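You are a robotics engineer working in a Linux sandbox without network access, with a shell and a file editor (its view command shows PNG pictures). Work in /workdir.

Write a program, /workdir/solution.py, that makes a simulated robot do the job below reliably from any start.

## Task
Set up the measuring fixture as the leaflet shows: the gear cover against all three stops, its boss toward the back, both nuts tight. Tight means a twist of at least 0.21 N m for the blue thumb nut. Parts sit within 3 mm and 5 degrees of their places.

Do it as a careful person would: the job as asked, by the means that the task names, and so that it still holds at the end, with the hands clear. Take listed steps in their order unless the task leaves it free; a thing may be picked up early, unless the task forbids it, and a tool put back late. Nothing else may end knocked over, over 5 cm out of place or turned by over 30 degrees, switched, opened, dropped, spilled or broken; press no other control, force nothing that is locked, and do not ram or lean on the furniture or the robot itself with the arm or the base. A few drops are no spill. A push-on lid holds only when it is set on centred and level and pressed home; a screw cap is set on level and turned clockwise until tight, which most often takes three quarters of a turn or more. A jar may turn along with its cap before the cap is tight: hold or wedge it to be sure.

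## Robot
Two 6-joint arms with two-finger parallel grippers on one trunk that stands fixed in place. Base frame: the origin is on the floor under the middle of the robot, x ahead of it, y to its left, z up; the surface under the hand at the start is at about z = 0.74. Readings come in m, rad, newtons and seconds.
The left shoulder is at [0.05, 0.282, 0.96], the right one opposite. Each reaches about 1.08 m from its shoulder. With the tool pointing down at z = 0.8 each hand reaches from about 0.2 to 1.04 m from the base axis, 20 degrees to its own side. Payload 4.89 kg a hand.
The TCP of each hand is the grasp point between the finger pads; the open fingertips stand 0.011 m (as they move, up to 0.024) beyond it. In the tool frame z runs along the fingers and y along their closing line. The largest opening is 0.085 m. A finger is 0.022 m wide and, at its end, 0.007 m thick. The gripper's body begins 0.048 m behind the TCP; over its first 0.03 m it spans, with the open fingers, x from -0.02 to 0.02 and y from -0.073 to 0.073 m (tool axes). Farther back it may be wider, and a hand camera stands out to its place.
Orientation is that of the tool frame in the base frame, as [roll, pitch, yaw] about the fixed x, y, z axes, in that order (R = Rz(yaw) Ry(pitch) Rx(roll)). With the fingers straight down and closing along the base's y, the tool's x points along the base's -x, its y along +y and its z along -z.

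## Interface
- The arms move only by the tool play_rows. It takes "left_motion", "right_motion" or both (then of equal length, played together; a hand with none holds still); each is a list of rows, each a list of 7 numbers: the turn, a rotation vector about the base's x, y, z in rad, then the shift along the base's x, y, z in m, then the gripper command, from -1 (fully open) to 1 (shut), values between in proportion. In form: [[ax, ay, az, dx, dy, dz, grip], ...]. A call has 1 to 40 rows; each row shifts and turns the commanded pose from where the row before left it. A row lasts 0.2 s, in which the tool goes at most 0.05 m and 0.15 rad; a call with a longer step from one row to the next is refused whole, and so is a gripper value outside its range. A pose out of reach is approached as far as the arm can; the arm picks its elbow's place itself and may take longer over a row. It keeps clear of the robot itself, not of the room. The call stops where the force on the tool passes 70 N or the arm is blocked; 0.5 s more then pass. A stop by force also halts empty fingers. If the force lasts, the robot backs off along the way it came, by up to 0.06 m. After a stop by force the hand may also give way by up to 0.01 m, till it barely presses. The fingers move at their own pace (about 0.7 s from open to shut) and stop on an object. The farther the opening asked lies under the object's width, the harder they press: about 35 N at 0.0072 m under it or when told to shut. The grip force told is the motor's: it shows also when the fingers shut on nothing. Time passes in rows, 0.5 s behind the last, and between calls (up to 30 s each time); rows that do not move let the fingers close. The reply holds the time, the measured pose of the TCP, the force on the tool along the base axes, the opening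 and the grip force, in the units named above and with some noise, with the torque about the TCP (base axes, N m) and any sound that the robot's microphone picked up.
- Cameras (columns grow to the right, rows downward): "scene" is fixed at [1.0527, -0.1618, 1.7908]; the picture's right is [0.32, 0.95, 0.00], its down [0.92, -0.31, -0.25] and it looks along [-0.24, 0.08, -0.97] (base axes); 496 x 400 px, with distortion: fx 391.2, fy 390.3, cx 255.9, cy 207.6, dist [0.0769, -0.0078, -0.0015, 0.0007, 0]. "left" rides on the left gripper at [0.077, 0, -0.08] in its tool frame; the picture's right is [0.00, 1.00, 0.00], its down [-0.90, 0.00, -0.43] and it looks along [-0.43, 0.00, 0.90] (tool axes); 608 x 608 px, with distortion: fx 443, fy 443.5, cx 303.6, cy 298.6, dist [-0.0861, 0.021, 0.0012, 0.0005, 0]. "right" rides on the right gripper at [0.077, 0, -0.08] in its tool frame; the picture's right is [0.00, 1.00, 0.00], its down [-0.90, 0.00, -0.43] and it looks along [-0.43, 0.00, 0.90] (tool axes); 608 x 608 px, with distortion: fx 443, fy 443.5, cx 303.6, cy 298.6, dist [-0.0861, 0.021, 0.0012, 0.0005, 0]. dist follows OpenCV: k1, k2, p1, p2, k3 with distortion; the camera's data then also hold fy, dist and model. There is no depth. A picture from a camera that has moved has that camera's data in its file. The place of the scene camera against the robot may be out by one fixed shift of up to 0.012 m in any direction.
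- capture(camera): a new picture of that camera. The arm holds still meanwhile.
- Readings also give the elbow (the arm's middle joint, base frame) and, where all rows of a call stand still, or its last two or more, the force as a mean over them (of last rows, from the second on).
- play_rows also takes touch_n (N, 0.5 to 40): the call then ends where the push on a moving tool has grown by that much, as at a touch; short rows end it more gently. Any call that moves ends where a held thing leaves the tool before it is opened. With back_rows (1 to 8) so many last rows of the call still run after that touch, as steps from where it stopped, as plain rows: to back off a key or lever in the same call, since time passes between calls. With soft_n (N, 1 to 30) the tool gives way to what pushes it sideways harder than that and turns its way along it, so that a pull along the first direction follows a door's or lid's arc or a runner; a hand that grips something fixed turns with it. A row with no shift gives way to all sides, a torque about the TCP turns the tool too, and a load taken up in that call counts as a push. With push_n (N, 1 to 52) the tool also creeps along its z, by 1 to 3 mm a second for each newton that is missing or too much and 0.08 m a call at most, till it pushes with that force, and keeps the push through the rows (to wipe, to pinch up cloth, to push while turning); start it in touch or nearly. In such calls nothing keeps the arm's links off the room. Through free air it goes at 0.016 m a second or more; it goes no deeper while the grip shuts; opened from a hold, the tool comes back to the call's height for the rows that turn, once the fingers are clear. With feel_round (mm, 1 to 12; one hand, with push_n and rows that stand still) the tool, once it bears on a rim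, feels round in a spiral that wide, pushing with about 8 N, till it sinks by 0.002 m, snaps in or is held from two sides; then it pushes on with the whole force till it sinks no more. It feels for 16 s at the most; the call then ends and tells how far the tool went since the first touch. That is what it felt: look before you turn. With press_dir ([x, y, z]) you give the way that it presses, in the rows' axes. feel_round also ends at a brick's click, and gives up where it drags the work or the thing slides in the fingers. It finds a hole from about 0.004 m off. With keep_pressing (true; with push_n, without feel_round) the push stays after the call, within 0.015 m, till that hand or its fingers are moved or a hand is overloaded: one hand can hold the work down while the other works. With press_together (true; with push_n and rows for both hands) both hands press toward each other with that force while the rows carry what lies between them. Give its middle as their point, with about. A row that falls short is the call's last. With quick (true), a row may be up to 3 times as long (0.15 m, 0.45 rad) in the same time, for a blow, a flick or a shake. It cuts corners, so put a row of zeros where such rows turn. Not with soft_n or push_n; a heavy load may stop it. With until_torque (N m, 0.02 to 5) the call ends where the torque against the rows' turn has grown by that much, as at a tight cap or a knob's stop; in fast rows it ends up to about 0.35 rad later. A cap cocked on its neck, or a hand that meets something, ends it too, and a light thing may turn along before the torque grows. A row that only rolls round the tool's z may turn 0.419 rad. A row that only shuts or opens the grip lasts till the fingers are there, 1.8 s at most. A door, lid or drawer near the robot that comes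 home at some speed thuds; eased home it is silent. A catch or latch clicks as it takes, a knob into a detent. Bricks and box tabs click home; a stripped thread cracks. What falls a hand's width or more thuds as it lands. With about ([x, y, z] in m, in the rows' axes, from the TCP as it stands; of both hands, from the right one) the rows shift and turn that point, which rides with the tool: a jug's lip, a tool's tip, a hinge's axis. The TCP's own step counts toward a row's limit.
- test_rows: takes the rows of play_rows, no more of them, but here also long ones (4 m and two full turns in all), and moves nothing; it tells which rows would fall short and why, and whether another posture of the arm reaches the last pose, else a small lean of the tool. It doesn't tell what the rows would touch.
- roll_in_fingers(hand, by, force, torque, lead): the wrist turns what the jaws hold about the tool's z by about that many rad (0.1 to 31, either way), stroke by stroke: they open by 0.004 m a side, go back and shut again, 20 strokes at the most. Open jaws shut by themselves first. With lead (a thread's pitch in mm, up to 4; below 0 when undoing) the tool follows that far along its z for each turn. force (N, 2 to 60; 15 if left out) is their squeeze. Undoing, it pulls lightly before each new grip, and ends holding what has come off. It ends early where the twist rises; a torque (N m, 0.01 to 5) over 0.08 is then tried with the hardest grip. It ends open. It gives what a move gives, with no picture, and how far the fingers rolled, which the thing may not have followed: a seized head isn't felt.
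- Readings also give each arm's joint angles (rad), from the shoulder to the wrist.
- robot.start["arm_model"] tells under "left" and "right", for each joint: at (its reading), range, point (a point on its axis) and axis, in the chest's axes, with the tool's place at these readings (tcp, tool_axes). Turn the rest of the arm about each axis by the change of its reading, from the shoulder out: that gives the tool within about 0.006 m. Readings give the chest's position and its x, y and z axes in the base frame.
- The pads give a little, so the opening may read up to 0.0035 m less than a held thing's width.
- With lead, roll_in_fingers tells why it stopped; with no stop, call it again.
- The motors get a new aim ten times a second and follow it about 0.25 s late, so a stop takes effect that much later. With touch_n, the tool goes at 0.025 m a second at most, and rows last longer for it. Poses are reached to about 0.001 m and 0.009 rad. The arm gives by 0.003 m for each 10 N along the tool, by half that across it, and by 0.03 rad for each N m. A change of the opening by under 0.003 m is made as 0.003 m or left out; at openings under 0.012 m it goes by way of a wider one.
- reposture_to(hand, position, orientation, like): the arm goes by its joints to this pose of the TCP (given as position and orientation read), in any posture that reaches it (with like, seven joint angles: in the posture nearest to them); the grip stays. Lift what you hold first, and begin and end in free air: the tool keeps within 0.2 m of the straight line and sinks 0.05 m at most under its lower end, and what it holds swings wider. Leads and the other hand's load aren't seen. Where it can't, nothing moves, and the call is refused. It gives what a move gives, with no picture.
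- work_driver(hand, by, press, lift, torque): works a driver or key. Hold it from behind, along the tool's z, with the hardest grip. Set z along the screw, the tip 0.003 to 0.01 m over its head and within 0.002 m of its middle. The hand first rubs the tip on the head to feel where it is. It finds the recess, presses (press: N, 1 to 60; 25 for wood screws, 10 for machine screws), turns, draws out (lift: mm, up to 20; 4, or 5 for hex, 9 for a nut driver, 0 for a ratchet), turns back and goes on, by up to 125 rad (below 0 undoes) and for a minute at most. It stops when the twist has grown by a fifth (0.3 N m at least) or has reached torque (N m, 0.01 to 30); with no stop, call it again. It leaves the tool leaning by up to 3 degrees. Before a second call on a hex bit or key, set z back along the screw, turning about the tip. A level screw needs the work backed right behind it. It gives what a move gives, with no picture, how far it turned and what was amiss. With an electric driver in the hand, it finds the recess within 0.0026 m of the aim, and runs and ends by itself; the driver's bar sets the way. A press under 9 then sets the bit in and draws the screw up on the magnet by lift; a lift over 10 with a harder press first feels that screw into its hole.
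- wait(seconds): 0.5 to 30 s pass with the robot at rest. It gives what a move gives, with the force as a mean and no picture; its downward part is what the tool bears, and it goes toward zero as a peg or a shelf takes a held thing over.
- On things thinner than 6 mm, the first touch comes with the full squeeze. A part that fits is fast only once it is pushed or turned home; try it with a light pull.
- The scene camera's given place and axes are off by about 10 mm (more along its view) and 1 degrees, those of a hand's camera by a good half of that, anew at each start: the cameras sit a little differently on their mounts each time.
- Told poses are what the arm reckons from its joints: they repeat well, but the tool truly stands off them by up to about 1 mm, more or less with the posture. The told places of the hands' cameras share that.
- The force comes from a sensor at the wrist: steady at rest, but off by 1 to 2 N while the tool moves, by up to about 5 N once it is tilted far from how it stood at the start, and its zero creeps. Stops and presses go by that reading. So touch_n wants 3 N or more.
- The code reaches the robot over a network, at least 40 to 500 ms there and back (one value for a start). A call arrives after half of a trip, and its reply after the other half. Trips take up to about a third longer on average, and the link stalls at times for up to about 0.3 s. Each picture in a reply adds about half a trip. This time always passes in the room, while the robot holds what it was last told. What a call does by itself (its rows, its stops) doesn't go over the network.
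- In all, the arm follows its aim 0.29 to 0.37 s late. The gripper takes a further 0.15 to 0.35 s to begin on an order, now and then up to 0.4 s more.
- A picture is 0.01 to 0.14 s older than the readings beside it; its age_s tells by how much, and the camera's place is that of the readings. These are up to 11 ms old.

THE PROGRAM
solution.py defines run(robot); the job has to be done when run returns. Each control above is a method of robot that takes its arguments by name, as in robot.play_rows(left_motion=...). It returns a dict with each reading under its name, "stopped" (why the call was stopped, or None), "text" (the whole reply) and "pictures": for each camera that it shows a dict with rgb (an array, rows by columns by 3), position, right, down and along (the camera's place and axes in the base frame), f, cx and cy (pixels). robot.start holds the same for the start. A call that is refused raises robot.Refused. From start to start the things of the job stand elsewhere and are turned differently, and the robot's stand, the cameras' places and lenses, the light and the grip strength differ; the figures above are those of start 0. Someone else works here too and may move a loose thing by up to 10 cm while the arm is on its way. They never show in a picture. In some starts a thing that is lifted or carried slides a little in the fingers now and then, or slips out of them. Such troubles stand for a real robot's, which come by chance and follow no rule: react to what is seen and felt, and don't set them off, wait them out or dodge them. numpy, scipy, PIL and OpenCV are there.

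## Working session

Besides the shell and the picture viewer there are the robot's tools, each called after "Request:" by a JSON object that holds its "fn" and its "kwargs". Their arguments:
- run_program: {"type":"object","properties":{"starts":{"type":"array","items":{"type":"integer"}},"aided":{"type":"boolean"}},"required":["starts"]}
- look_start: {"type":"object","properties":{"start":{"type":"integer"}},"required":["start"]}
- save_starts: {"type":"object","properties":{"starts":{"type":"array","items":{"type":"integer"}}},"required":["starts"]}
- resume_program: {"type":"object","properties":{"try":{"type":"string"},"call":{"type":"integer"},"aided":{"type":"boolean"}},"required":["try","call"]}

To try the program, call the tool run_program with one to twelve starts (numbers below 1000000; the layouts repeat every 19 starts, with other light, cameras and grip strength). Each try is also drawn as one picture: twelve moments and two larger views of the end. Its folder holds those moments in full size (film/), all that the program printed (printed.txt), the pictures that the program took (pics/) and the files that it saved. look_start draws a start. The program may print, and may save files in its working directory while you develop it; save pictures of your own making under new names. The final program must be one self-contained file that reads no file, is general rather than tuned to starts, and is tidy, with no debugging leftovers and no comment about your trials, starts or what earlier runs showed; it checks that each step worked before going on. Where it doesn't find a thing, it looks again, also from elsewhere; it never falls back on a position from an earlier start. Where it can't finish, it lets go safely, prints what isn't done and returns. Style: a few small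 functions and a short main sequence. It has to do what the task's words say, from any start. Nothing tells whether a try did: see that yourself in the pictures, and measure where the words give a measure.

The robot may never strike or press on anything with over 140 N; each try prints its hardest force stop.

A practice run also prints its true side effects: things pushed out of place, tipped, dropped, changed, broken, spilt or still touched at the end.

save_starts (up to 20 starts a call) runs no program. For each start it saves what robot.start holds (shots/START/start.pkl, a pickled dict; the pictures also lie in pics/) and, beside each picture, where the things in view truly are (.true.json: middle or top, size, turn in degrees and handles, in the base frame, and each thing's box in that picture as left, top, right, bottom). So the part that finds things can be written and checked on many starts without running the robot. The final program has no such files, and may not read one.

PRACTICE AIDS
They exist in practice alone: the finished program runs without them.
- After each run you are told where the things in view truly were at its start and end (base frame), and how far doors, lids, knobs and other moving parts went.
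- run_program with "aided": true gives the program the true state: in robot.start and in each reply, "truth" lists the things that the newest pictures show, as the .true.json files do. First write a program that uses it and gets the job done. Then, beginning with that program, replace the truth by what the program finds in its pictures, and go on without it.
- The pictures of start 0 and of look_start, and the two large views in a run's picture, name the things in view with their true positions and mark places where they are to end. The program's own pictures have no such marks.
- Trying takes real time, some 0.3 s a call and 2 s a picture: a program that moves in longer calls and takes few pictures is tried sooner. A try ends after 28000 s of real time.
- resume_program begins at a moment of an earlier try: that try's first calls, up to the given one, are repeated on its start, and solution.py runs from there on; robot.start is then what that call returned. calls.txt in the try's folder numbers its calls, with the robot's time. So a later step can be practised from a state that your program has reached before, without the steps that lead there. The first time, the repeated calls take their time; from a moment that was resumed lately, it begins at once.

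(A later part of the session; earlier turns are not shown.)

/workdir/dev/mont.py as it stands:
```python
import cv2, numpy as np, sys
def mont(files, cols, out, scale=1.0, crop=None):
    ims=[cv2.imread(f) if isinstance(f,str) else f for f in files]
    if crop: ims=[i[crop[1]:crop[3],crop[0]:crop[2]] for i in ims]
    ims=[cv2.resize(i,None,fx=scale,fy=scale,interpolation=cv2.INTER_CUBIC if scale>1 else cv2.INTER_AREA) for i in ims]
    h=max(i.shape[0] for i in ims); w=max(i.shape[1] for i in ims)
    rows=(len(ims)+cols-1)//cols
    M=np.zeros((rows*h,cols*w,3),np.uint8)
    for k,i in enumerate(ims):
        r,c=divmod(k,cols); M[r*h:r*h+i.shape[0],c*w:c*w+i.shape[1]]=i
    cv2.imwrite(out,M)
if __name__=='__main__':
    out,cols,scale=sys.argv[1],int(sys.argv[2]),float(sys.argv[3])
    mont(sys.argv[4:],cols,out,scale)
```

```bash
cd /workdir; ls runs; head -c 4500 runs/004*/printed.txt
```

```text
002_start3
003_start0
004_start0
left move [0.65 0.45 1.08] err [ 0.7 -0.7 -0.1] [-0.0004  0.     -0.0004] t 2.6 F [-0.1, -0.1, -0.1] []
right move [ 0.8  -0.2   1.06] err [ 0.3 -1.2  0. ] [-0.0006  0.     -0.0006] t 5.4 F [-0.1, 0.2, 0.1] []
right move [0.8  0.01 0.95] err [-0.6  0.6  0.1] [-0.0016  0.     -0.0006] t 7.2 F [-0.2, -0.2, -0.1] []
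9.0 [0.7999, 0.0112, 0.9498] [-3.141, 0.0, 3.141] [-0.2, -0.3, 0.1] [0.37, 0.984, 0.0, 0.597, 1.58, 1.571, 0.37]
9.9 [0.8, 0.0112, 0.9497] [-3.141, 0.0, 3.141] [-0.1, -0.6, 0.2] [0.37, 0.984, 0.0, 0.597, 1.58, 1.571, 0.37]
10.9 [0.8, 0.0112, 0.9498] [-3.141, 0.0, 3.141] [0.0, -0.5, -0.1] [0.37, 0.984, 0.0, 0.597, 1.58, 1.571, 0.37]
x+0.5mm
11.8 [0.8, 0.0112, 0.9497] [-3.141, 0.0, 3.141] [-0.3, -0.5, -0.1] [0.37, 0.984, 0.0, 0.597, 1.58, 1.571, 0.37]
12.8 [0.8009, 0.011, 0.95] [-3.141, 0.0, 3.141] [0.0, -0.1, -0.3] [0.37, 0.986, 0.0, 0.592, 1.578, 1.571, 0.37]
13.7 [0.801, 0.011, 0.9499] [-3.141, 0.0, 3.141] [0.0, -0.1, -0.1] [0.37, 0.986, 0.0, 0.592, 1.578, 1.571, 0.37]
14.7 [0.8019, 0.0113, 0.9497] [-3.141, 0.0, 3.141] [-0.1, -0.3, -0.2] [0.37, 0.991, 0.0, 0.581, 1.573, 1.571, 0.37]
15.6 [0.8019, 0.0113, 0.9499] [-3.141, 0.0, 3.141] [-0.3, -0.3, -0.2] [0.37, 0.991, 0.0, 0.581, 1.573, 1.571, 0.37]
x-0.5mm
16.5 [0.8019, 0.0113, 0.9498] [-3.141, 0.0, 3.141] [-0.4, -0.3, -0.3] [0.37, 0.991, 0.0, 0.581, 1.573, 1.571, 0.37]
17.5 [0.8019, 0.0113, 0.9499] [-3.141, 0.0, 3.141] [-0.1, -0.3, -0.4] [0.37, 0.991, 0.0, 0.581, 1.573, 1.571, 0.37]
18.4 [0.8011, 0.0116, 0.9499] [-3.141, 0.0, 3.141] [-0.4, -0.3, -0.5] [0.37, 0.988, 0.0, 0.586, 1.576, 1.571, 0.37]
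19.4 [0.8012, 0.0116, 0.9499] [-3.141, 0.0, 3.141] [-0.3, -0.3, -0.4] [0.37, 0.988, 0.0, 0.586, 1.576, 1.571, 0.37]
20.4 [0.7998, 0.0109, 0.95] [-3.141, 0.0, 3.141] [-0.2, -0.3, -0.1] [0.37, 0.983, 0.0, 0.599, 1.581, 1.571, 0.37]
y+-5mm
21.3 [0.7996, 0.0167, 0.95] [-3.141, 0.0, 3.141] [0.0, -0.1, -0.2] [0.377, 0.995, 0.0, 0.576, 1.569, 1.571, 0.377]
22.3 [0.8004, 0.0116, 0.95] [-3.141, 0.0, 3.141] [0.3, 0.1, 0.1] [0.37, 0.986, 0.0, 0.592, 1.578, 1.571, 0.37]
23.2 [0.7995, 0.0163, 0.9501] [-3.141, 0.0, 3.141] [0.0, -0.4, -0.4] [0.377, 0.993, 0.0, 0.578, 1.571, 1.571, 0.377]
24.2 [0.8002, 0.0112, 0.9497] [-3.141, 0.0, 3.141] [-0.3, -0.2, -0.2] [0.37, 0.984, 0.0, 0.593, 1.58, 1.571, 0.37]
25.8 [0.8001, 0.0113, 0.9496] [-3.141, 0.0, 3.141] [-0.3, -0.1, -0.3] [0.37, 0.984, 0.0, 0.593, 1.58, 1.571, 0.37]
rot
26.7 [0.8001, 0.0113, 0.9496] [-3.141, 0.0, 3.141] [-0.5, 0.1, -0.1] [0.37, 0.984, 0.0, 0.593, 1.58, 1.571, 0.37]
27.6 [0.8002, 0.0112, 0.9497] [3.138, -0.009, -3.141] [-0.3, 0.1, -0.2] [0.368, 0.991, 0.0, 0.581, 1.566, 1.566, 0.368]
28.6 [0.8002, 0.0112, 0.9496] [3.138, -0.009, -3.141] [-0.3, 0.1, -0.2] [0.368, 0.991, 0.0, 0.581, 1.566, 1.566, 0.368]
29.5 [0.8003, 0.0111, 0.9496] [3.136, -0.016, 3.142] [-0.1, 0.0, -0.1] [0.367, 0.998, 0.0, 0.567, 1.552, 1.56, 0.367]
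clock: 29.5
left_position: [0.6509, 0.4495, 1.0797]
left_orientation: [3.142, 0.0, -3.142]
left_force: [0.4, -0.4, 0.0]
left_torque: [0.04, 0.06, -0.01]
left_grip_width: 0.0851
left_gripper_force: 0.0
left_joint angles: [-0.279, 0.208, 0.0, 1.501, 1.71, 1.571, -0.278]
left_elbow: [0.1463, 0.4369, 1.376]
right_position: [0.8003, 0.0111, 0.9496]
right_orientation: [3.136, -0.016, 3.142]
right_force: [-0.1, 0.0, -0.1]
right_torque: [-0.02, 0.0, 0.0]
right_grip_width: 0.0851
right_gripper_force: 0.0
right_joint angles: [0.367, 0.998, 0.0, 0.567, 1.552, 1.56, 0.367]
right_elbow: [0.3908, -0.2851, 1.1911]
right joints allow a turn about the tool's z of: [2.618, -3.316]
chest position: [-0.0001, 0.0001, 0.9599]
chest axes: [[1.0, 0.0, 0.0], [0.0, 1.0, 0.0], [0.0, 0.0, 1.0]]
right move [0.787  0.01   0.9215] err [-0.5  0.2  0.3] [-0.0004  0.     -0.0006] t 30.5 F [0.4, -0.3, 0.2] []
right move [0.811  0.01   0.8455] err [0.2 0.  0.2] [-0.0004  0.     -0.0006] t 31.8 F [0.0, 0.2, -0.1] []
right move [0.851  0.01   0.8754] err [-26.3155  -0.8    -18.7731] [ 0.0016 -0.288  -0.0001] t 33.3 F [-0.3, -0.3, -0.5] []
right move [0.7702 0.01   0.8926] err [-0.0524  0.     -0.514 ] [-0.0035  0.003  -0.0013] t 34.9 F [-0.1, 0.4, -0.1] []
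right move [0.7968 0.0222 0.874 ] err [-0.044   0.2049  0.    ] [0.0018 0.0019 0.0046] t 37.1 F [-0.2, -0.2, 0.1] []
right move [0.785 0.027 0.874] err [-0.4135 -0.4     0.9   ] [ 0.      0.0016 -0.0014] t 39.2 F [0.1, -0.3, 0.4] []
right move [ 0.785  -0.0172  0.8719] err [ 0.3865  0.878  -0.2368] [-0.004  -0.0018 -0.0031] t 40.7 F [0.7, -1.3, 0.4] []
right move [0.785  0.0685 0.8587] err 
```

```bash
cd /workdir; cat > dev/cal0.py <<'E'
import pickle, numpy as np, cv2
from scipy.spatial.transform import Rotation as Rot
np.set_printoptions(precision=4, suppress=True, linewidth=200)
log=pickle.load(open('runs/004_start0/log.pkl','rb'))
for tag,c,rep in log[:-1]:
    P=rep['pictures'][c]; p=np.array(rep[c+'_position']); R=Rot.from_euler('xyz',rep[c+'_orientation']).as_matrix()
    C=np.array([P['right'],P['down'],P['along']]).T
    print(tag,c,np.round(R.T@(P['position']-p)*1000,2),(R.T@C)[:,2],(R.T@C)[:,0],P['age_s'])
import sys; sys.path.insert(0,'dev')
from mont import mont
ims=[rep['pictures'][c]['rgb'][:,:,::-1].copy() for tag,c,rep in log if tag in('side','front')]
mont([ims[i] for i in (0,1,3,5,7,8)],3,'dev/a.png',0.9)
E
python3 dev/cal0.py | cut -c1-400
```

```text
plate right [ 76.2    0.72 -79.8 ] [-0.4289  0.0004  0.9033] [-0.      1.     -0.0004] 0.026
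plate right [ 75.8    0.82 -79.5 ] [-0.4283  0.0002  0.9037] [ 0.0003  1.     -0.0001] 0.042
plate right [ 76.01   0.95 -79.48] [-0.4269 -0.0001  0.9043] [-0.0003  1.     -0.0001] 0.039
plate right [ 76.32   0.86 -79.99] [-0.429  -0.0005  0.9033] [-0.0001  1.      0.0004] 0.041
plate right [ 75.61   0.03 -79.8 ] [-0.4286  0.      0.9035] [0.0003 1.     0.0001] 0.046
plate right [ 75.9   -0.84 -79.7 ] [-0.4304  0.0009  0.9027] [-0.0004  1.     -0.0012] 0.03
plate right [ 76.92  -0.65 -79.41] [-0.4307  0.0006  0.9025] [-0.0016  1.     -0.0015] 0.037
plate right [ 76.13  -0.81 -80.29] [-0.4304  0.0019  0.9026] [-0.0012  1.     -0.0027] 0.025
plate right [ 76.73  -0.78 -80.2 ] [-0.4316  0.0008  0.9021] [-0.002   1.     -0.0018] 0.052
plate right [ 76.04   1.08 -79.75] [-0.4283 -0.0002  0.9037] [-0.0002  1.      0.0001] 0.028
plate right [ 77.29   1.1  -80.26] [-0.4297 -0.0004  0.9031] [-0.0003  1.      0.0003] 0.029
plate right [ 78.06   0.56 -79.44] [-0.4306 -0.0018  0.9025] [-0.0006  1.      0.0016] 0.034
plate right [ 77.84  -0.45 -79.7 ] [-0.4309 -0.0006  0.9025] [-0.0005  1.      0.0004] 0.045
side left [ 76.97  -1.43 -80.91] [-0.4303  0.0001  0.9027] [0.0014 1.     0.0007] 0.051
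front left [ 77.06  -1.33 -80.87] [-0.4301 -0.0001  0.9028] [0.0013 1.     0.0009] 0.044
front left [ 77.06  -1.33 -80.87] [-0.4301 -0.0001  0.9028] [0.0013 1.     0.0009] 0.036
fingers right [ 75.84  -0.44 -79.97] [-0.4292  0.0008  0.9032] [-0.0003  1.     -0.001 ] 0.051
front left [ 77.06  -1.33 -80.87] [-0.4301 -0.0001  0.9028] [0.0013 1.     0.0009] 0.046
fingers right [ 75.84  -0.44 -79.87] [-0.4292  0.0009  0.9032] [-0.0003  1.     -0.0011] 0.05
front left [ 77.06  -1.33 -80.87] [-0.4301 -0.0001  0.9028] [0.0013 1.     0.0009] 0.041
fingers right [ 75.84  -0.44 -79.87] [-0.4292  0.0009  0.9032] [-0.0003  1.     -0.0011] 0.046
front left [ 77.06  -1.33 -80.87] [-0.4301 -0.0001  0.9028] [0.0014 1.     0.0008] 0.027
fingers right [ 75.84  -0.44 -79.87] [-0.4292  0.0009  0.9032] [-0.0003  1.     -0.0011] 0.045
front left [ 76.97  -1.33 -80.91] [-0.4301 -0.0001  0.9028] [0.0013 1.     0.0009] 0.026
fingers right [ 75.84  -0.44 -79.87] [-0.4291  0.0009  0.9032] [-0.0003  1.     -0.0011] 0.03
side left [ 77.06  -1.33 -80.87] [-0.4301 -0.0001  0.9028] [0.0013 1.     0.0009] 0.041
side left [ 77.02  -1.33 -80.78] [-0.43   -0.      0.9028] [0.0014 1.     0.0008] 0.037
```

View /workdir/dev/a.png

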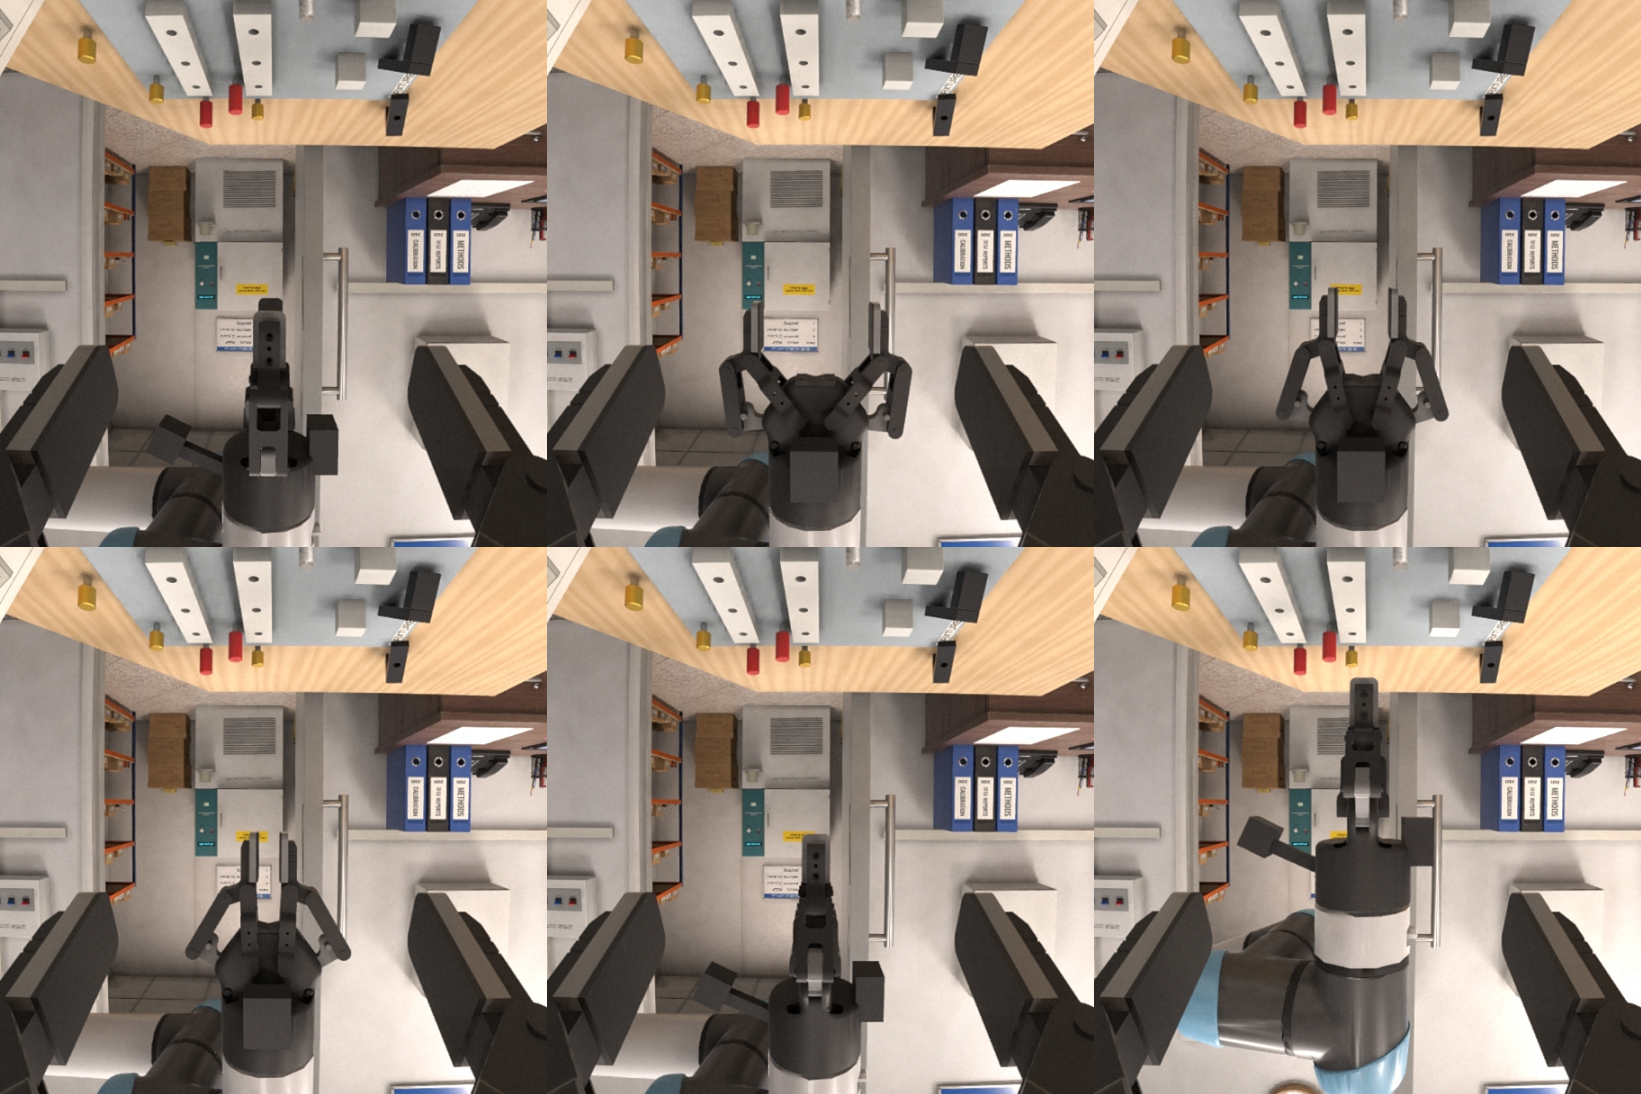

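```bash
cd /workdir; cat > dev/cal1.py <<'E'
import pickle, numpy as np, cv2
from scipy.spatial.transform import Rotation as Rot
from scipy.optimize import least_squares
np.set_printoptions(precision=4, suppress=True, linewidth=200)
log=pickle.load(open('runs/004_start0/log.pkl','rb'))
a=np.arcsin(0.43)
NC=np.array([[0,1,0],[-np.cos(a),0,-np.sin(a)],[-np.sin(a),0,np.cos(a)]]).T; NP=np.array([.077,0,-.08])
def proj(P,pos,C,X):
    x=(X-pos)@C; u=x[:,0]/x[:,2]; v=x[:,1]/x[:,2]; k1,k2,p1,p2,k3=P['dist']; r=u*u+v*v; g=1+k1*r+k2*r*r
    return np.c_[P['cx']+P['f']*(u*g+2*p1*u*v+p2*(r+2*u*u)),P['cy']+P['fy']*(v*g+p1*(r+2*v*v)+2*p2*u*v)]
def blobs(rgb):
    g=rgb.astype(np.float32).mean(2); bg=cv2.morphologyEx(g,cv2.MORPH_CLOSE,cv2.getStructuringElement(cv2.MORPH_ELLIPSE,(41,41)))
    r=g/(bg+1); n,lab,st,cen=cv2.connectedComponentsWithStats((r<0.55).astype(np.uint8)); out=[]
    for i in range(1,n):
        x,y,w,h,A=st[i]
        if A<25 or A>900 or x<3 or y<3 or x+w>604 or y+h>604: continue
        m=cv2.dilate((lab==i).astype(np.uint8),np.ones((3,3)))>0
        ys,xs=np.nonzero(m); wt=np.clip((0.85-r[m])/0.55,0,1); c=np.array([xs@wt,ys@wt])/wt.sum()
        cov=np.cov(np.array([xs,ys]),aweights=wt,ddof=0); 
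        if abs(wt.sum()/(4*np.pi*np.sqrt(np.linalg.det(cov)))-1)<0.06: out.append([*c,wt.sum()])
    return np.array(out)
V=[]
ij=np.array([(i,j) for i in range(4) for j in range(7) if (i,j) not in[(1,1),(1,5)]])
def grid(q): 
    L=np.c_[(1.5-ij[:,0])*q[4],(ij[:,1]-3)*q[5],0*ij[:,0]]; return q[:3]+L@Rot.from_rotvec([q[6],q[7],q[3]]).as_matrix().T
q0=np.array([0.785,0.01,0.764,0,0.03,0.03,0,0])
for tag,c,rep in log:
    if tag!='plate': continue
    P=rep['pictures'][c]; p=np.array(rep[c+'_position']); R=Rot.from_euler('xyz',rep[c+'_orientation']).as_matrix()
    C=np.array([P['right'],P['down'],P['along']]).T
    V.append(dict(P=P,cam=(P['position'],Rot.from_matrix(C).as_matrix()),tcp=(p+R@NP,R@NC),B=blobs(P['rgb'])))
for mode in ['cam','tcp']:
    x=np.r_[q0,np.zeros(6)]
    def view(x,v):
        pos,C=v[mode]; return pos+C@NC.T@x[8:11],C@Rot.from_rotvec(x[11:14]).as_matrix()
    for gate in [25,10,4,3]:
        M=[]
        for v in V:
            uv=proj(v['P'],*view(x,v),grid(x)); d=np.linalg.norm(uv[:,None]-v['B'][None,:,:2],axis=2); k=d.argmin(1); ok=d.min(1)<gate
            M.append((np.nonzero(ok)[0],v['B'][k[ok]]))
        def res(x): return np.concatenate([(proj(v['P'],*view(x,v),grid(x)[m[0]])-m[1][:,:2]).ravel() for v,m in zip(V,M)])
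        r=least_squares(res,x,loss='soft_l1',f_scale=0.5,x_scale=0.001); x=r.x
    print(mode,x[:8],x[8:]*1000,'rms',np.sqrt(np.mean(r.fun**2)),len(r.fun))
    for v,m in zip(V,M):
        e=proj(v['P'],*view(x,v),grid(x)[m[0]])-m[1][:,:2]
        pos,C=view(x,v); d=grid(x)[m[0]]-pos; z=d@C[:,2]; dia=np.sqrt(m[1][:,2]*4/np.pi*z**3/443**2/np.abs(d[:,2]))
        print('   ',len(e),e.mean(0),e.std(0),np.median(dia)*1000)
    pickle.dump(x,open(f'dev/cal_{mode}.pkl','wb'))
E
python3 dev/cal1.py
```

```text
cam [0.7855 0.0108 0.7638 0.0015 0.03   0.03   0.0004 0.0014] [-3.864  -7.2193  2.0724 -0.9417 -4.0008 -4.2456] rms 0.28769359518628684 630
    26 [-0.1134 -0.0216] [0.0851 0.0444] 7.897189784119043
    24 [ 0.092  -0.1464] [0.1559 0.0948] 7.804825711836497
    26 [-0.294   0.2154] [0.1    0.0649] 7.796988125895275
    26 [0.169  0.0656] [0.1476 0.0798] 7.846418046889362
    25 [-0.2    -0.2796] [0.0899 0.0676] 7.903979950874746
    21 [0.2868 0.3885] [0.0477 0.0555] 7.989798177963298
    20 [0.2518 0.2574] [0.1246 0.1777] 7.981453555755426
    25 [0.2855 0.1031] [0.1189 0.1604] 7.939170944158526
    25 [-0.6579 -0.4556] [0.1858 0.0642] 7.943628689099933
    26 [0.0806 0.0571] [0.0859 0.0572] 7.851218633807413
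    25 [-0.0852 -0.0498] [0.125  0.1311] 7.9309699241509675
    21 [-0.1111  0.0977] [0.0885 0.1464] 8.009463381121193
    25 [ 0.1754 -0.1528] [0.525  0.2552] 7.957767419377704
tcp [0.7852 0.0099 0.7642 0.0069 0.0299 0.0299 0.0009 0.0001] [-4.5342 -7.3853  2.6324  0.3256 -2.4285 -8.8058] rms 0.4206558510489336 630
    26 [-0.2502  0.0897] [0.094  0.0499] 7.866718396073344
    24 [0.1469 0.4999] [0.1907 0.1475] 7.79276528373145
    26 [-0.0334 -0.6641] [0.1834 0.093 ] 7.777679748123224
    26 [-0.0431  0.2962] [0.2211 0.1403] 7.812379432185042
    25 [-0.8454 -0.162 ] [0.1951 0.1685] 7.871202114432631
    21 [-0.2351  0.6964] [0.1069 0.0431] 7.950592761053777
    20 [ 0.1773 -0.8946] [0.0907 0.3494] 7.914186014356925
    25 [ 0.3358 -0.0411] [0.2664 0.2671] 7.890079912882694
    25 [0.2301 0.1914] [0.2268 0.1795] 7.888948926550456
    26 [0.1971 0.0389] [0.1195 0.064 ] 7.833510055116857
    25 [ 0.3719 -0.0051] [0.1674 0.1693] 7.877901755230859
    21 [-0.4099 -0.4275] [0.1521 0.1238] 7.969282614737791
    25 [-0.0625  0.0233] [0.5133 0.257 ] 7.914337084438346
```

```bash
cd /workdir; cat > dev/meas.py <<'E'
import pickle, numpy as np, cv2, sys
from scipy.spatial.transform import Rotation as Rot
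from scipy.optimize import least_squares
from scipy.ndimage import map_coordinates
sys.path.insert(0,'dev')
from mont import mont
np.set_printoptions(precision=4, suppress=True, linewidth=200)
a=np.arcsin(0.43)
NC=np.array([[0,1,0],[-np.cos(a),0,-np.sin(a)],[-np.sin(a),0,np.cos(a)]]).T; NP=np.array([.077,0,-.08])
cal=pickle.load(open('dev/cal_cam.pkl','rb'))
class V:
    def __init__(s,P,x=cal[8:]):
        s.P=P; C=Rot.from_matrix(np.array([P['right'],P['down'],P['along']]).T).as_matrix()
        s.pos=P['position']+C@NC.T@x[:3]; s.C=C@Rot.from_rotvec(x[3:]).as_matrix(); s.rgb=P['rgb'].astype(np.float32)
    def proj(s,X):
        P=s.P; x=(X-s.pos)@s.C; u=x[:,0]/x[:,2]; v=x[:,1]/x[:,2]; k1,k2,p1,p2,k3=P['dist']; r=u*u+v*v; g=1+k1*r+k2*r*r
        return np.c_[P['cx']+P['f']*(u*g+2*p1*u*v+p2*(r+2*u*u)),P['cy']+P['fy']*(v*g+p1*(r+2*v*v)+2*p2*u*v)]
    def hit(s,uv,z):
        P=s.P; K=np.array([[P['f'],0,P['cx']],[0,P['fy'],P['cy']],[0,0,1]])
        n=cv2.undistortPoints(np.array(uv,float).reshape(-1,1,2),K,np.array(P['dist']))[:,0]; d=np.c_[n,np.ones(len(n))]@s.C.T
        return s.pos+d*((z-s.pos[2])/d[:,2])[:,None]
def box(c,h): return np.array(c)+np.array(h)*np.array([[i,j,k] for i in(-1,1) for j in (-1,1) for k in (-1,1)])
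def cyl(x,y,r,z0,z1,n=48):
    t=np.arange(n)*2*np.pi/n; return np.vstack([np.c_[x+r*np.cos(t),y+r*np.sin(t),np.full(n,z)] for z in (z0,z1)])
def samples(v,S):
    uvs=[v.proj(s) for s in S]; H=[cv2.convexHull(u.astype(np.float32),returnPoints=False)[:,0] for u in uvs]; out=[]
    for k,(u,h) in enumerate(zip(uvs,H)):
        for i,j in zip(h,np.roll(h,-1)):
            d=u[j]-u[i]; L=np.linalg.norm(d); n=np.array([d[1],-d[0]])/(L+1e-9); m=max(1,int(L/3))
            for t in (np.arange(m)+.5)/m:
                p=u[i]+t*d+n*1.5
                if any(o!=k and cv2.pointPolygonTest(uvs[o][H[o]].astype(np.float32),tuple(p),False)>0 for o in range(len(S))): continue
                out.append((k,i,j,t,*n))
    return np.array(out)
def pts(S,sm):
    off=np.r_[0,np.cumsum([len(s) for s in S])]; A=np.vstack(S); k=off[sm[:,0].astype(int)]
    return A[k+sm[:,1].astype(int)]*(1-sm[:,3:4])+A[k+sm[:,2].astype(int)]*sm[:,3:4]
def fit(views,model,x,feat,thr,ranges=(10,6,4,3,3),out=None,fixed=()):
    x=np.array(x,float); free=[i for i in range(len(x)) if i not in fixed]
    for rg in ranges:
        D=[]
        for v in views:
            S=model(x); sm=samples(v,S); uv=v.proj(pts(S,sm)); n=sm[:,4:6]; s=np.arange(-rg,rg+.1,.5)
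            g=uv[:,None]+s[None,:,None]*n[:,None]
            col=np.stack([map_coordinates(v.rgb[...,c],[g[...,1],g[...,0]],order=1) for c in range(3)],-1); f=feat(col)
            gr=f[:,:-4]-f[:,4:]; k=gr.argmax(1); ok=(gr.max(1)>thr)&(uv.min(1)>5)&(uv.max(1)<602); e=s[k+2]
            for it in range(2):
                s2=np.linspace(-2.5,2.5,11); g=(uv+e[:,None]*n)[:,None]+s2[None,:,None]*n[:,None]
                col=np.stack([map_coordinates(v.rgb[...,c],[g[...,1],g[...,0]],order=1) for c in range(3)],-1)
                ci,co=col[:,:2].mean(1),col[:,-2:].mean(1); d=ci-co
                al=np.clip(((col-co[:,None])*d[:,None]).sum(2)/((d*d).sum(1)[:,None]+1),0,1); e=e+(al.mean(1)-.5)*5.5
            D.append((sm[ok],(uv+e[:,None]*n)[ok]))
        def res(y):
            z=x.copy(); z[free]=y; S=model(z)
            return np.concatenate([((v.proj(pts(S,sm))-t)*sm[:,4:6]).sum(1) for v,(sm,t) in zip(views,D) if len(sm)]+[(y-x[free])*3])
        r=least_squares(res,x[free],loss='cauchy',f_scale=max(.5,rg/6),x_scale=.001); x[free]=r.x
    print(np.round(x*1000,2),'med',np.median(abs(r.fun)).round(2),len(r.fun))
    if out:
        ims=[]
        for v in views:
            S=model(x); uv=v.proj(pts(S,samples(v,S))); c=np.clip(uv.mean(0).astype(int),110,498); im=cv2.resize(v.P['rgb'][c[1]-110:c[1]+110,c[0]-110:c[0]+110,::-1],None,fx=2,fy=2,interpolation=cv2.INTER_CUBIC)
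            for p in uv: cv2.circle(im,tuple(((p-c+110+.5)*2-.5).round().astype(int)),0,(0,255,0),-1)
            ims.append(im)
        mont(ims,4,out)
    return x
def load(run): return [(t,c,r['pictures'][c],r) for t,c,r in pickle.load(open(f'runs/{run}/log.pkl','rb'))]
E
cat > dev/m1.py <<'E'
from meas import *
A=load('003_start0'); B=load('004_start0')
cl=[V(P) for t,c,P,r in A if t=='clamp']
dark=lambda c:-np.log(c.mean(-1)+15)
def clamp(x):
    R=Rot.from_euler('xyz',x[3:6]).as_matrix(); L,W,H,T,E=x[6:11]
    return [x[:3]+s@R.T for s in (box([0,0,H/2-T/2],[L/2,W/2,T/2]),box([-L/2+E/2,0,0],[E/2,W/2,H/2]))]
x=fit(cl,clamp,[.907,-.206,.756,0,.49,-1.745,.072,.022,.04,.01,.012],dark,.4,ranges=(14,10,6,4,3,3),out='dev/a.png')
R=Rot.from_euler('xyz',x[3:6]).as_matrix()
# rectify the top face
for k,v in enumerate(cl[:2]):
    g=np.stack(np.meshgrid(np.arange(-400,400)*1e-4,np.arange(-150,150)*1e-4),-1).reshape(-1,2)
    uv=v.proj(x[:3]+np.c_[g,np.full(len(g),x[8]/2)]@R.T).reshape(300,800,2).astype(np.float32)
    im=cv2.remap(v.P['rgb'][...,::-1],uv[...,0],uv[...,1],cv2.INTER_CUBIC); im=np.clip(im*2.5,0,255).astype(np.uint8)
    for i in range(0,800,50): cv2.line(im,(i,140),(i,160),(0,0,255)); 
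    cv2.imwrite(f'dev/t{k}.png',im)
mont(['dev/t0.png','dev/t1.png'],2,'dev/b.png')
pv=[V(P) for t,c,P,r in A if t=='pegs']+[V(P) for t,c,P,r in A if t in('leaf4','leaf1')]
red=lambda c:(c[...,0]-c[...,1])/(c[...,0]+c[...,1]+10); yel=lambda c:(c[...,1]-c[...,2])/(c[...,2]+c[...,1]+10)
peg=lambda x:[cyl(x[0],x[1],x[2],x[3],x[4])]
fit(pv[:1],peg,[.6985,-.330,.008,.760,.790],red,.1,fixed=(2,))
fit(pv[:1],peg,[.6505,-.280,.008,.760,.778],yel,.1,fixed=(2,))
fit(pv[1:],peg,[.6555,-.047,.008,.760,.790],red,.1)
white=lambda c:np.log(c[...,0]+15)
bx=lambda x:[box([x[0],x[1],(x[4]+.748)/2],[x[2]/2,x[3]/2,(x[4]-.748)/2])]
v=V(A[0][2])
print(v.hit([[76,19],[81,68],[98,133],[100,176],[41,46],[62,156]],.762)-[.7855,.0108,0])
print(v.hit([[104,273],[133,273],[107,303],[135,303],[0,273],[11,303]],.778)-[.7855,.0108,0])
v=V(pickle.load(open('shots/0/start.pkl','rb'))['pictures']['right'])
print(v.hit([[424,238],[601,242],[594,270],[423,266],[416,309],[581,311],[576,338],[415,336],[452,252],[513,253],[572,254],[442,322],[498,322],[553,322],[456,398],[484,398],[484,421],[457,421]],.762)-[.7855,.0108,0])
pl=[V(P) for t,c,P,r in B if t=='plate']
stud=lambda x:[cyl(x[0],x[1],x[2],.775,x[3])]
E
cd /workdir; python3 dev/m1.py; python3 dev/mont.py dev/c.png 1 1 dev/a.png dev/b.png
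```

```text
[  907.32  -204.94   755.91    -0.43   491.28 -1745.34    71.64    21.83    39.49     9.62    14.12] med 0.2 651
[ 702.96 -329.79    8.    758.45  788.73] med 0.13 98
[ 650.93 -279.74    8.    759.9   777.28] med 0.2 80
[654.77 -47.62   7.83 759.01 788.38] med 0.12 151
[[-0.1046 -0.1533  0.762 ]
 [-0.0758 -0.155   0.762 ]
 [-0.0345 -0.1504  0.762 ]
 [-0.0051 -0.1541  0.762 ]
 [-0.0899 -0.1797  0.762 ]
 [-0.0196 -0.1795  0.762 ]]
[[ 0.0632 -0.1567  0.778 ]
 [ 0.0632 -0.1345  0.778 ]
 [ 0.088  -0.1591  0.778 ]
 [ 0.0879 -0.137   0.778 ]
 [ 0.0631 -0.2394  0.778 ]
 [ 0.0884 -0.2378  0.778 ]]
[[-0.1033 -0.3163  0.762 ]
 [-0.1021 -0.1548  0.762 ]
 [-0.0751 -0.1539  0.762 ]
 [-0.0773 -0.3142  0.762 ]
 [-0.0344 -0.3158  0.762 ]
 [-0.0329 -0.1549  0.762 ]
 [-0.003  -0.1516  0.762 ]
 [-0.0053 -0.3135  0.762 ]
 [-0.0908 -0.2898  0.762 ]
 [-0.0905 -0.2344  0.762 ]
 [-0.0903 -0.1792  0.762 ]
 [-0.0207 -0.2893  0.762 ]
 [-0.0208 -0.2349  0.762 ]
 [-0.0209 -0.18    0.762 ]
 [ 0.0692 -0.2617  0.762 ]
 [ 0.0695 -0.2318  0.762 ]
 [ 0.1005 -0.2258  0.762 ]
 [ 0.1001 -0.2556  0.762 ]]
```

View /workdir/dev/c.png

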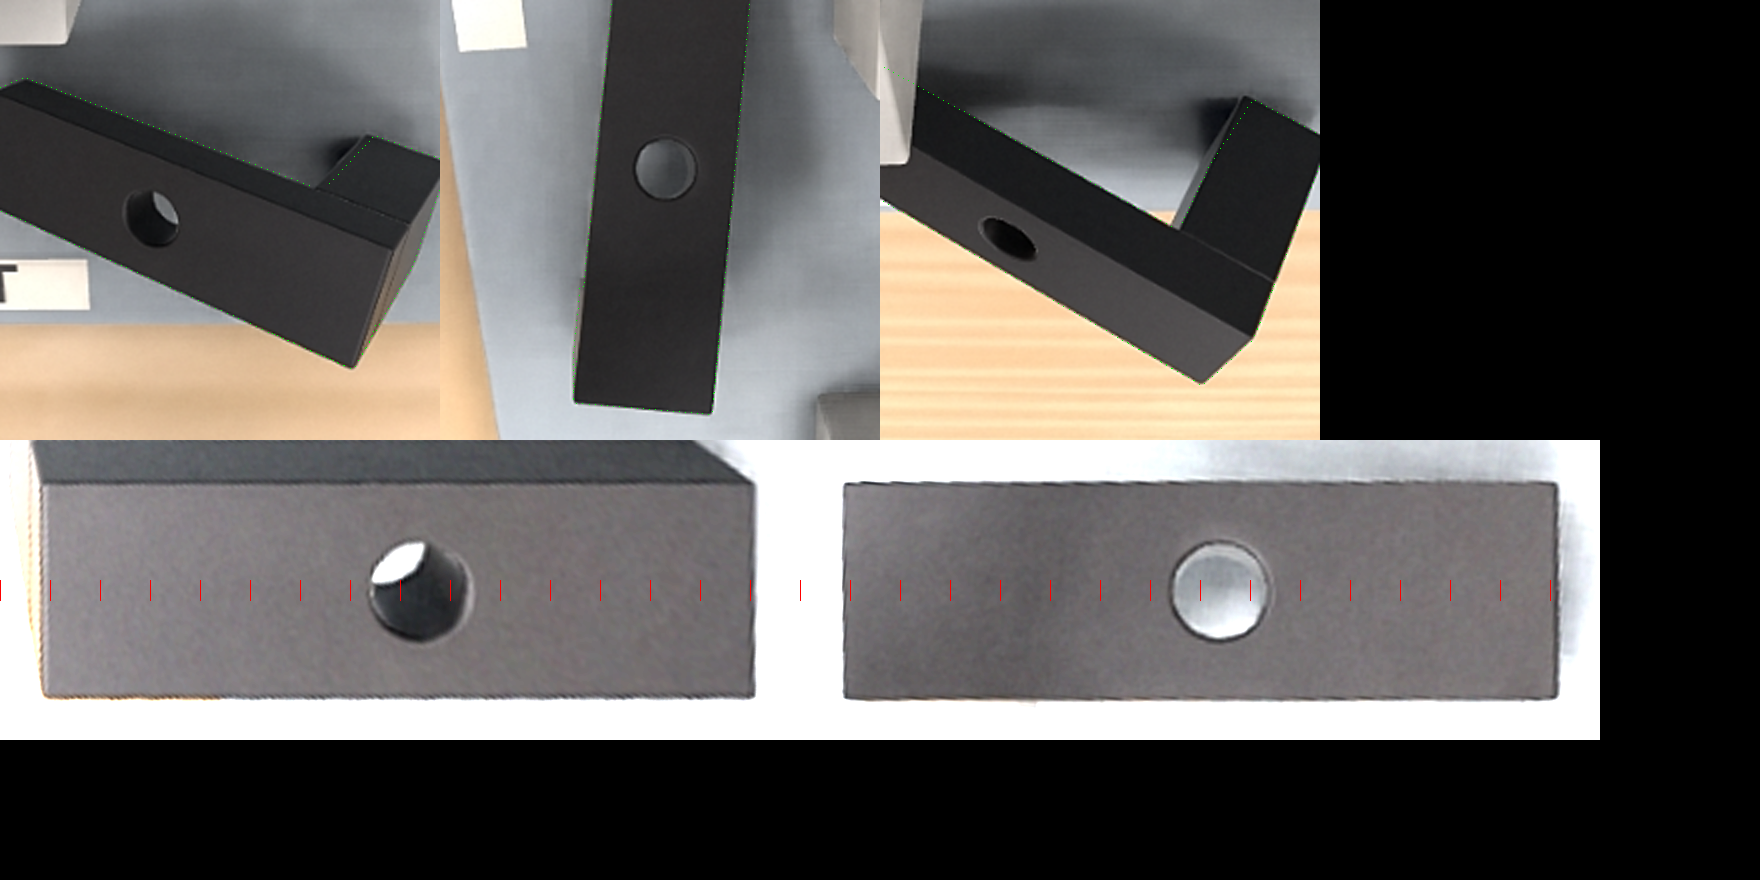

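```bash
cd /workdir; cat > dev/m2.py <<'E'
from meas import *
A=load('003_start0'); B=load('004_start0')
cl=[V(P) for t,c,P,r in A if t=='clamp']
def tri(obs):
    M=np.zeros((3,3)); b=np.zeros(3)
    for v,uv in obs:
        d=v.hit([uv],0)[0]-v.pos; d/=np.linalg.norm(d); Q=np.eye(3)-np.outer(d,d); M+=Q; b+=Q@v.pos
    return np.linalg.solve(M,b)
o=np.array([.7855,.0108,0])
print('block',cl[0].hit(np.array([[148,196],[206,196],[141,117],[206,117],[427,196],[440,117]])/.8,.778)-o)
print('block',cl[1].hit(np.array([[834-486,163],[915-486,160],[909-486,212],[835-486,216],[822-486,374],[880-486,372],[878-486,400],[823-486,403]])/.8,.778)-o)
# left camera: unknown mount -> free it together with the shapes
teal=lambda c:(c[...,1]-c[...,0])/(c[...,0]+c[...,1]+10); blue=lambda c:(c[...,2]-c[...,0])/(c[...,0]+c[...,2]+10)
Ps=[P for t,c,P,r in A if t=='cover']
obj=np.array([[-40,24,0],[40,24,0],[-20,-24,0],[20,-24,0]])*1e-3
def rr(L,W,r,z0,z1): return np.vstack([cyl(i*(L/2-r),j*(W/2-r),r,z0,z1,24) for i in(-1,1) for j in(-1,1)])
res=[]
for P,g in zip(Ps,([.712,.292,.748,0,0,-.7],[.715,.297,.748,0,0,-.7])):
    v=V(P,np.zeros(6))
    def cov(x):
        R=Rot.from_euler('xyz',x[3:6]).as_matrix(); return [x[:3]+s@R.T for s in (rr(.096,x[6],x[7],0,x[8]),cyl(x[9],x[10],x[11],.012,.028))]
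    x=fit([v],cov,g+[.064,.005,.012,0,.012,.016],teal,.1,ranges=(30,20,14,10,6,4,3),fixed=(6,9,10,11,3,4),out='dev/t0.png')
    R=Rot.from_euler('xyz',x[3:6]).as_matrix()
    for z in (.012,.028):
        g=np.stack(np.meshgrid(np.arange(-260,260)*2e-4,np.arange(-180,180)*2e-4),-1).reshape(-1,2)
        uv=v.proj(x[:3]+np.c_[g,np.full(len(g),z)]@R.T).reshape(360,520,2).astype(np.float32)
        im=cv2.remap(v.P['rgb'][...,::-1],uv[...,0],uv[...,1],cv2.INTER_CUBIC)
        for i in range(10,520,50):
            for j in range(30,360,50): cv2.circle(im,(i,j),1,(0,0,255),-1)
        res.append(im)
nut=[P for t,c,P,r in A if t=='nut']
res.append(cv2.resize(nut[0]['rgb'][285:405,205:378,::-1],None,fx=3,fy=3,interpolation=cv2.INTER_CUBIC))
res.append(cv2.resize(nut[1]['rgb'][290:410,205:378,::-1],None,fx=3,fy=3,interpolation=cv2.INTER_CUBIC))
pl=[P for t,c,P,r in B if t=='plate']
res.append(cv2.resize(pl[1]['rgb'][250:430,0:260,::-1],None,fx=2,fy=2,interpolation=cv2.INTER_CUBIC))
pg=[P for t,c,P,r in A if t=='pegs'][0]
res.append(cv2.resize(pg['rgb'][290:470,260:520,::-1],None,fx=2,fy=2,interpolation=cv2.INTER_CUBIC))
mont(res,4,'dev/a.png',.9)
E
python3 dev/m2.py
```

```text
block [[ 0.0883 -0.2575  0.778 ]
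 [ 0.0885 -0.2368  0.778 ]
 [ 0.0613 -0.2569  0.778 ]
 [ 0.0616 -0.2357  0.778 ]
 [ 0.0883 -0.1575  0.778 ]
 [ 0.0609 -0.1586  0.778 ]]
block [[ 0.0905 -0.2586  0.778 ]
 [ 0.0622 -0.2582  0.778 ]
 [ 0.0616 -0.2388  0.778 ]
 [ 0.0891 -0.2389  0.778 ]
 [ 0.0897 -0.1595  0.778 ]
 [ 0.0623 -0.1584  0.778 ]
 [ 0.0606 -0.1389  0.778 ]
 [ 0.088  -0.1393  0.778 ]]
[ 706.66  292.52  746.54    0.      0.   -701.99   64.      3.2    14.54    0.     12.     16.  ] med 0.26 312
[ 705.12  298.02  749.69    0.      0.   -700.29   64.      3.55   11.99    0.     12.     16.  ] med 0.12 275
```

View /workdir/dev/a.png

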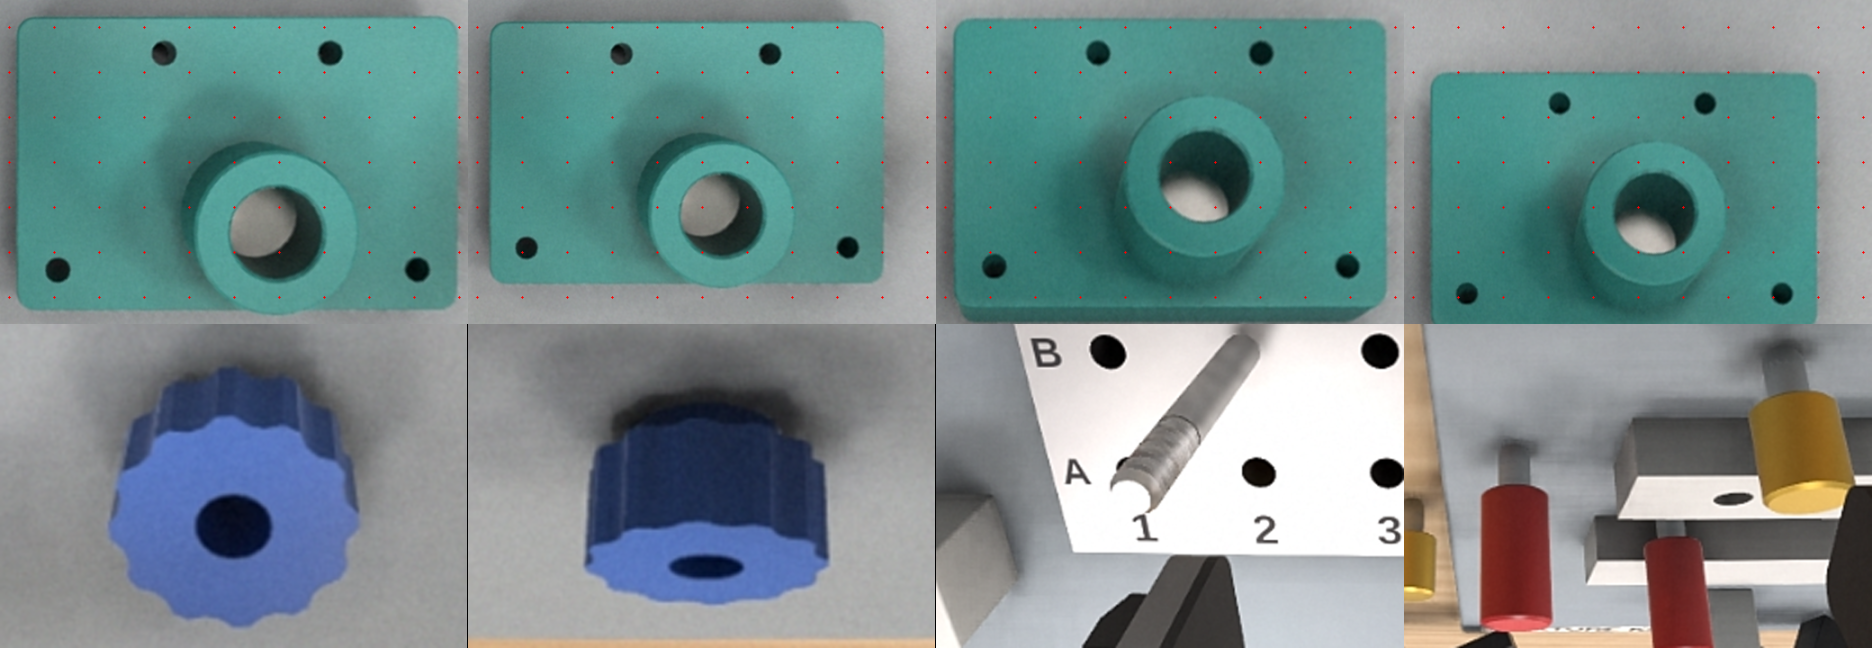

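```bash
cd /workdir; cat > dev/m3.py <<'E'
from meas import *
B=load('004_start0')
S=[(t,P,r) for t,c,P,r in B if t in('front','side')]
res=[]
for k in (1,3,5,8):
    t,P,r=S[k]; v=V(P,np.zeros(6)); p=np.array(r['right_position']); R=Rot.from_euler('xyz',r['right_orientation']).as_matrix()
    s=5e-4
    a,z=np.meshgrid(np.arange(-230,230)*s,np.arange(-400,80)*s)
    L=np.c_[0*a.ravel(),a.ravel(),z.ravel()] if t=='front' else np.c_[a.ravel(),0*a.ravel(),z.ravel()]
    uv=v.proj(p+L@R.T).reshape(480,460,2).astype(np.float32)
    im=cv2.remap(v.P['rgb'][...,::-1],uv[...,0],uv[...,1],cv2.INTER_CUBIC); im=(255*(im/255)**.6).astype(np.uint8)
    for i in range(10,460,20):
        for j in range(0,480,20): cv2.circle(im,(i,j),1 if (i-230)%100 or j%100 else 2,(0,0,255) if i!=230 and j!=400 else (0,255,0),-1)
    res.append(im)
mont(res,4,'dev/a.png',1)
F=[P['rgb'][300:608,100:510,::-1] for t,c,P,r in B if t=='fingers']
mont([F[1],F[2],F[3],F[4]],4,'dev/b.png',1)
mont(['dev/a.png','dev/b.png'],1,'dev/c.png')
E
python3 dev/m3.py
```

```text
(no output)
```

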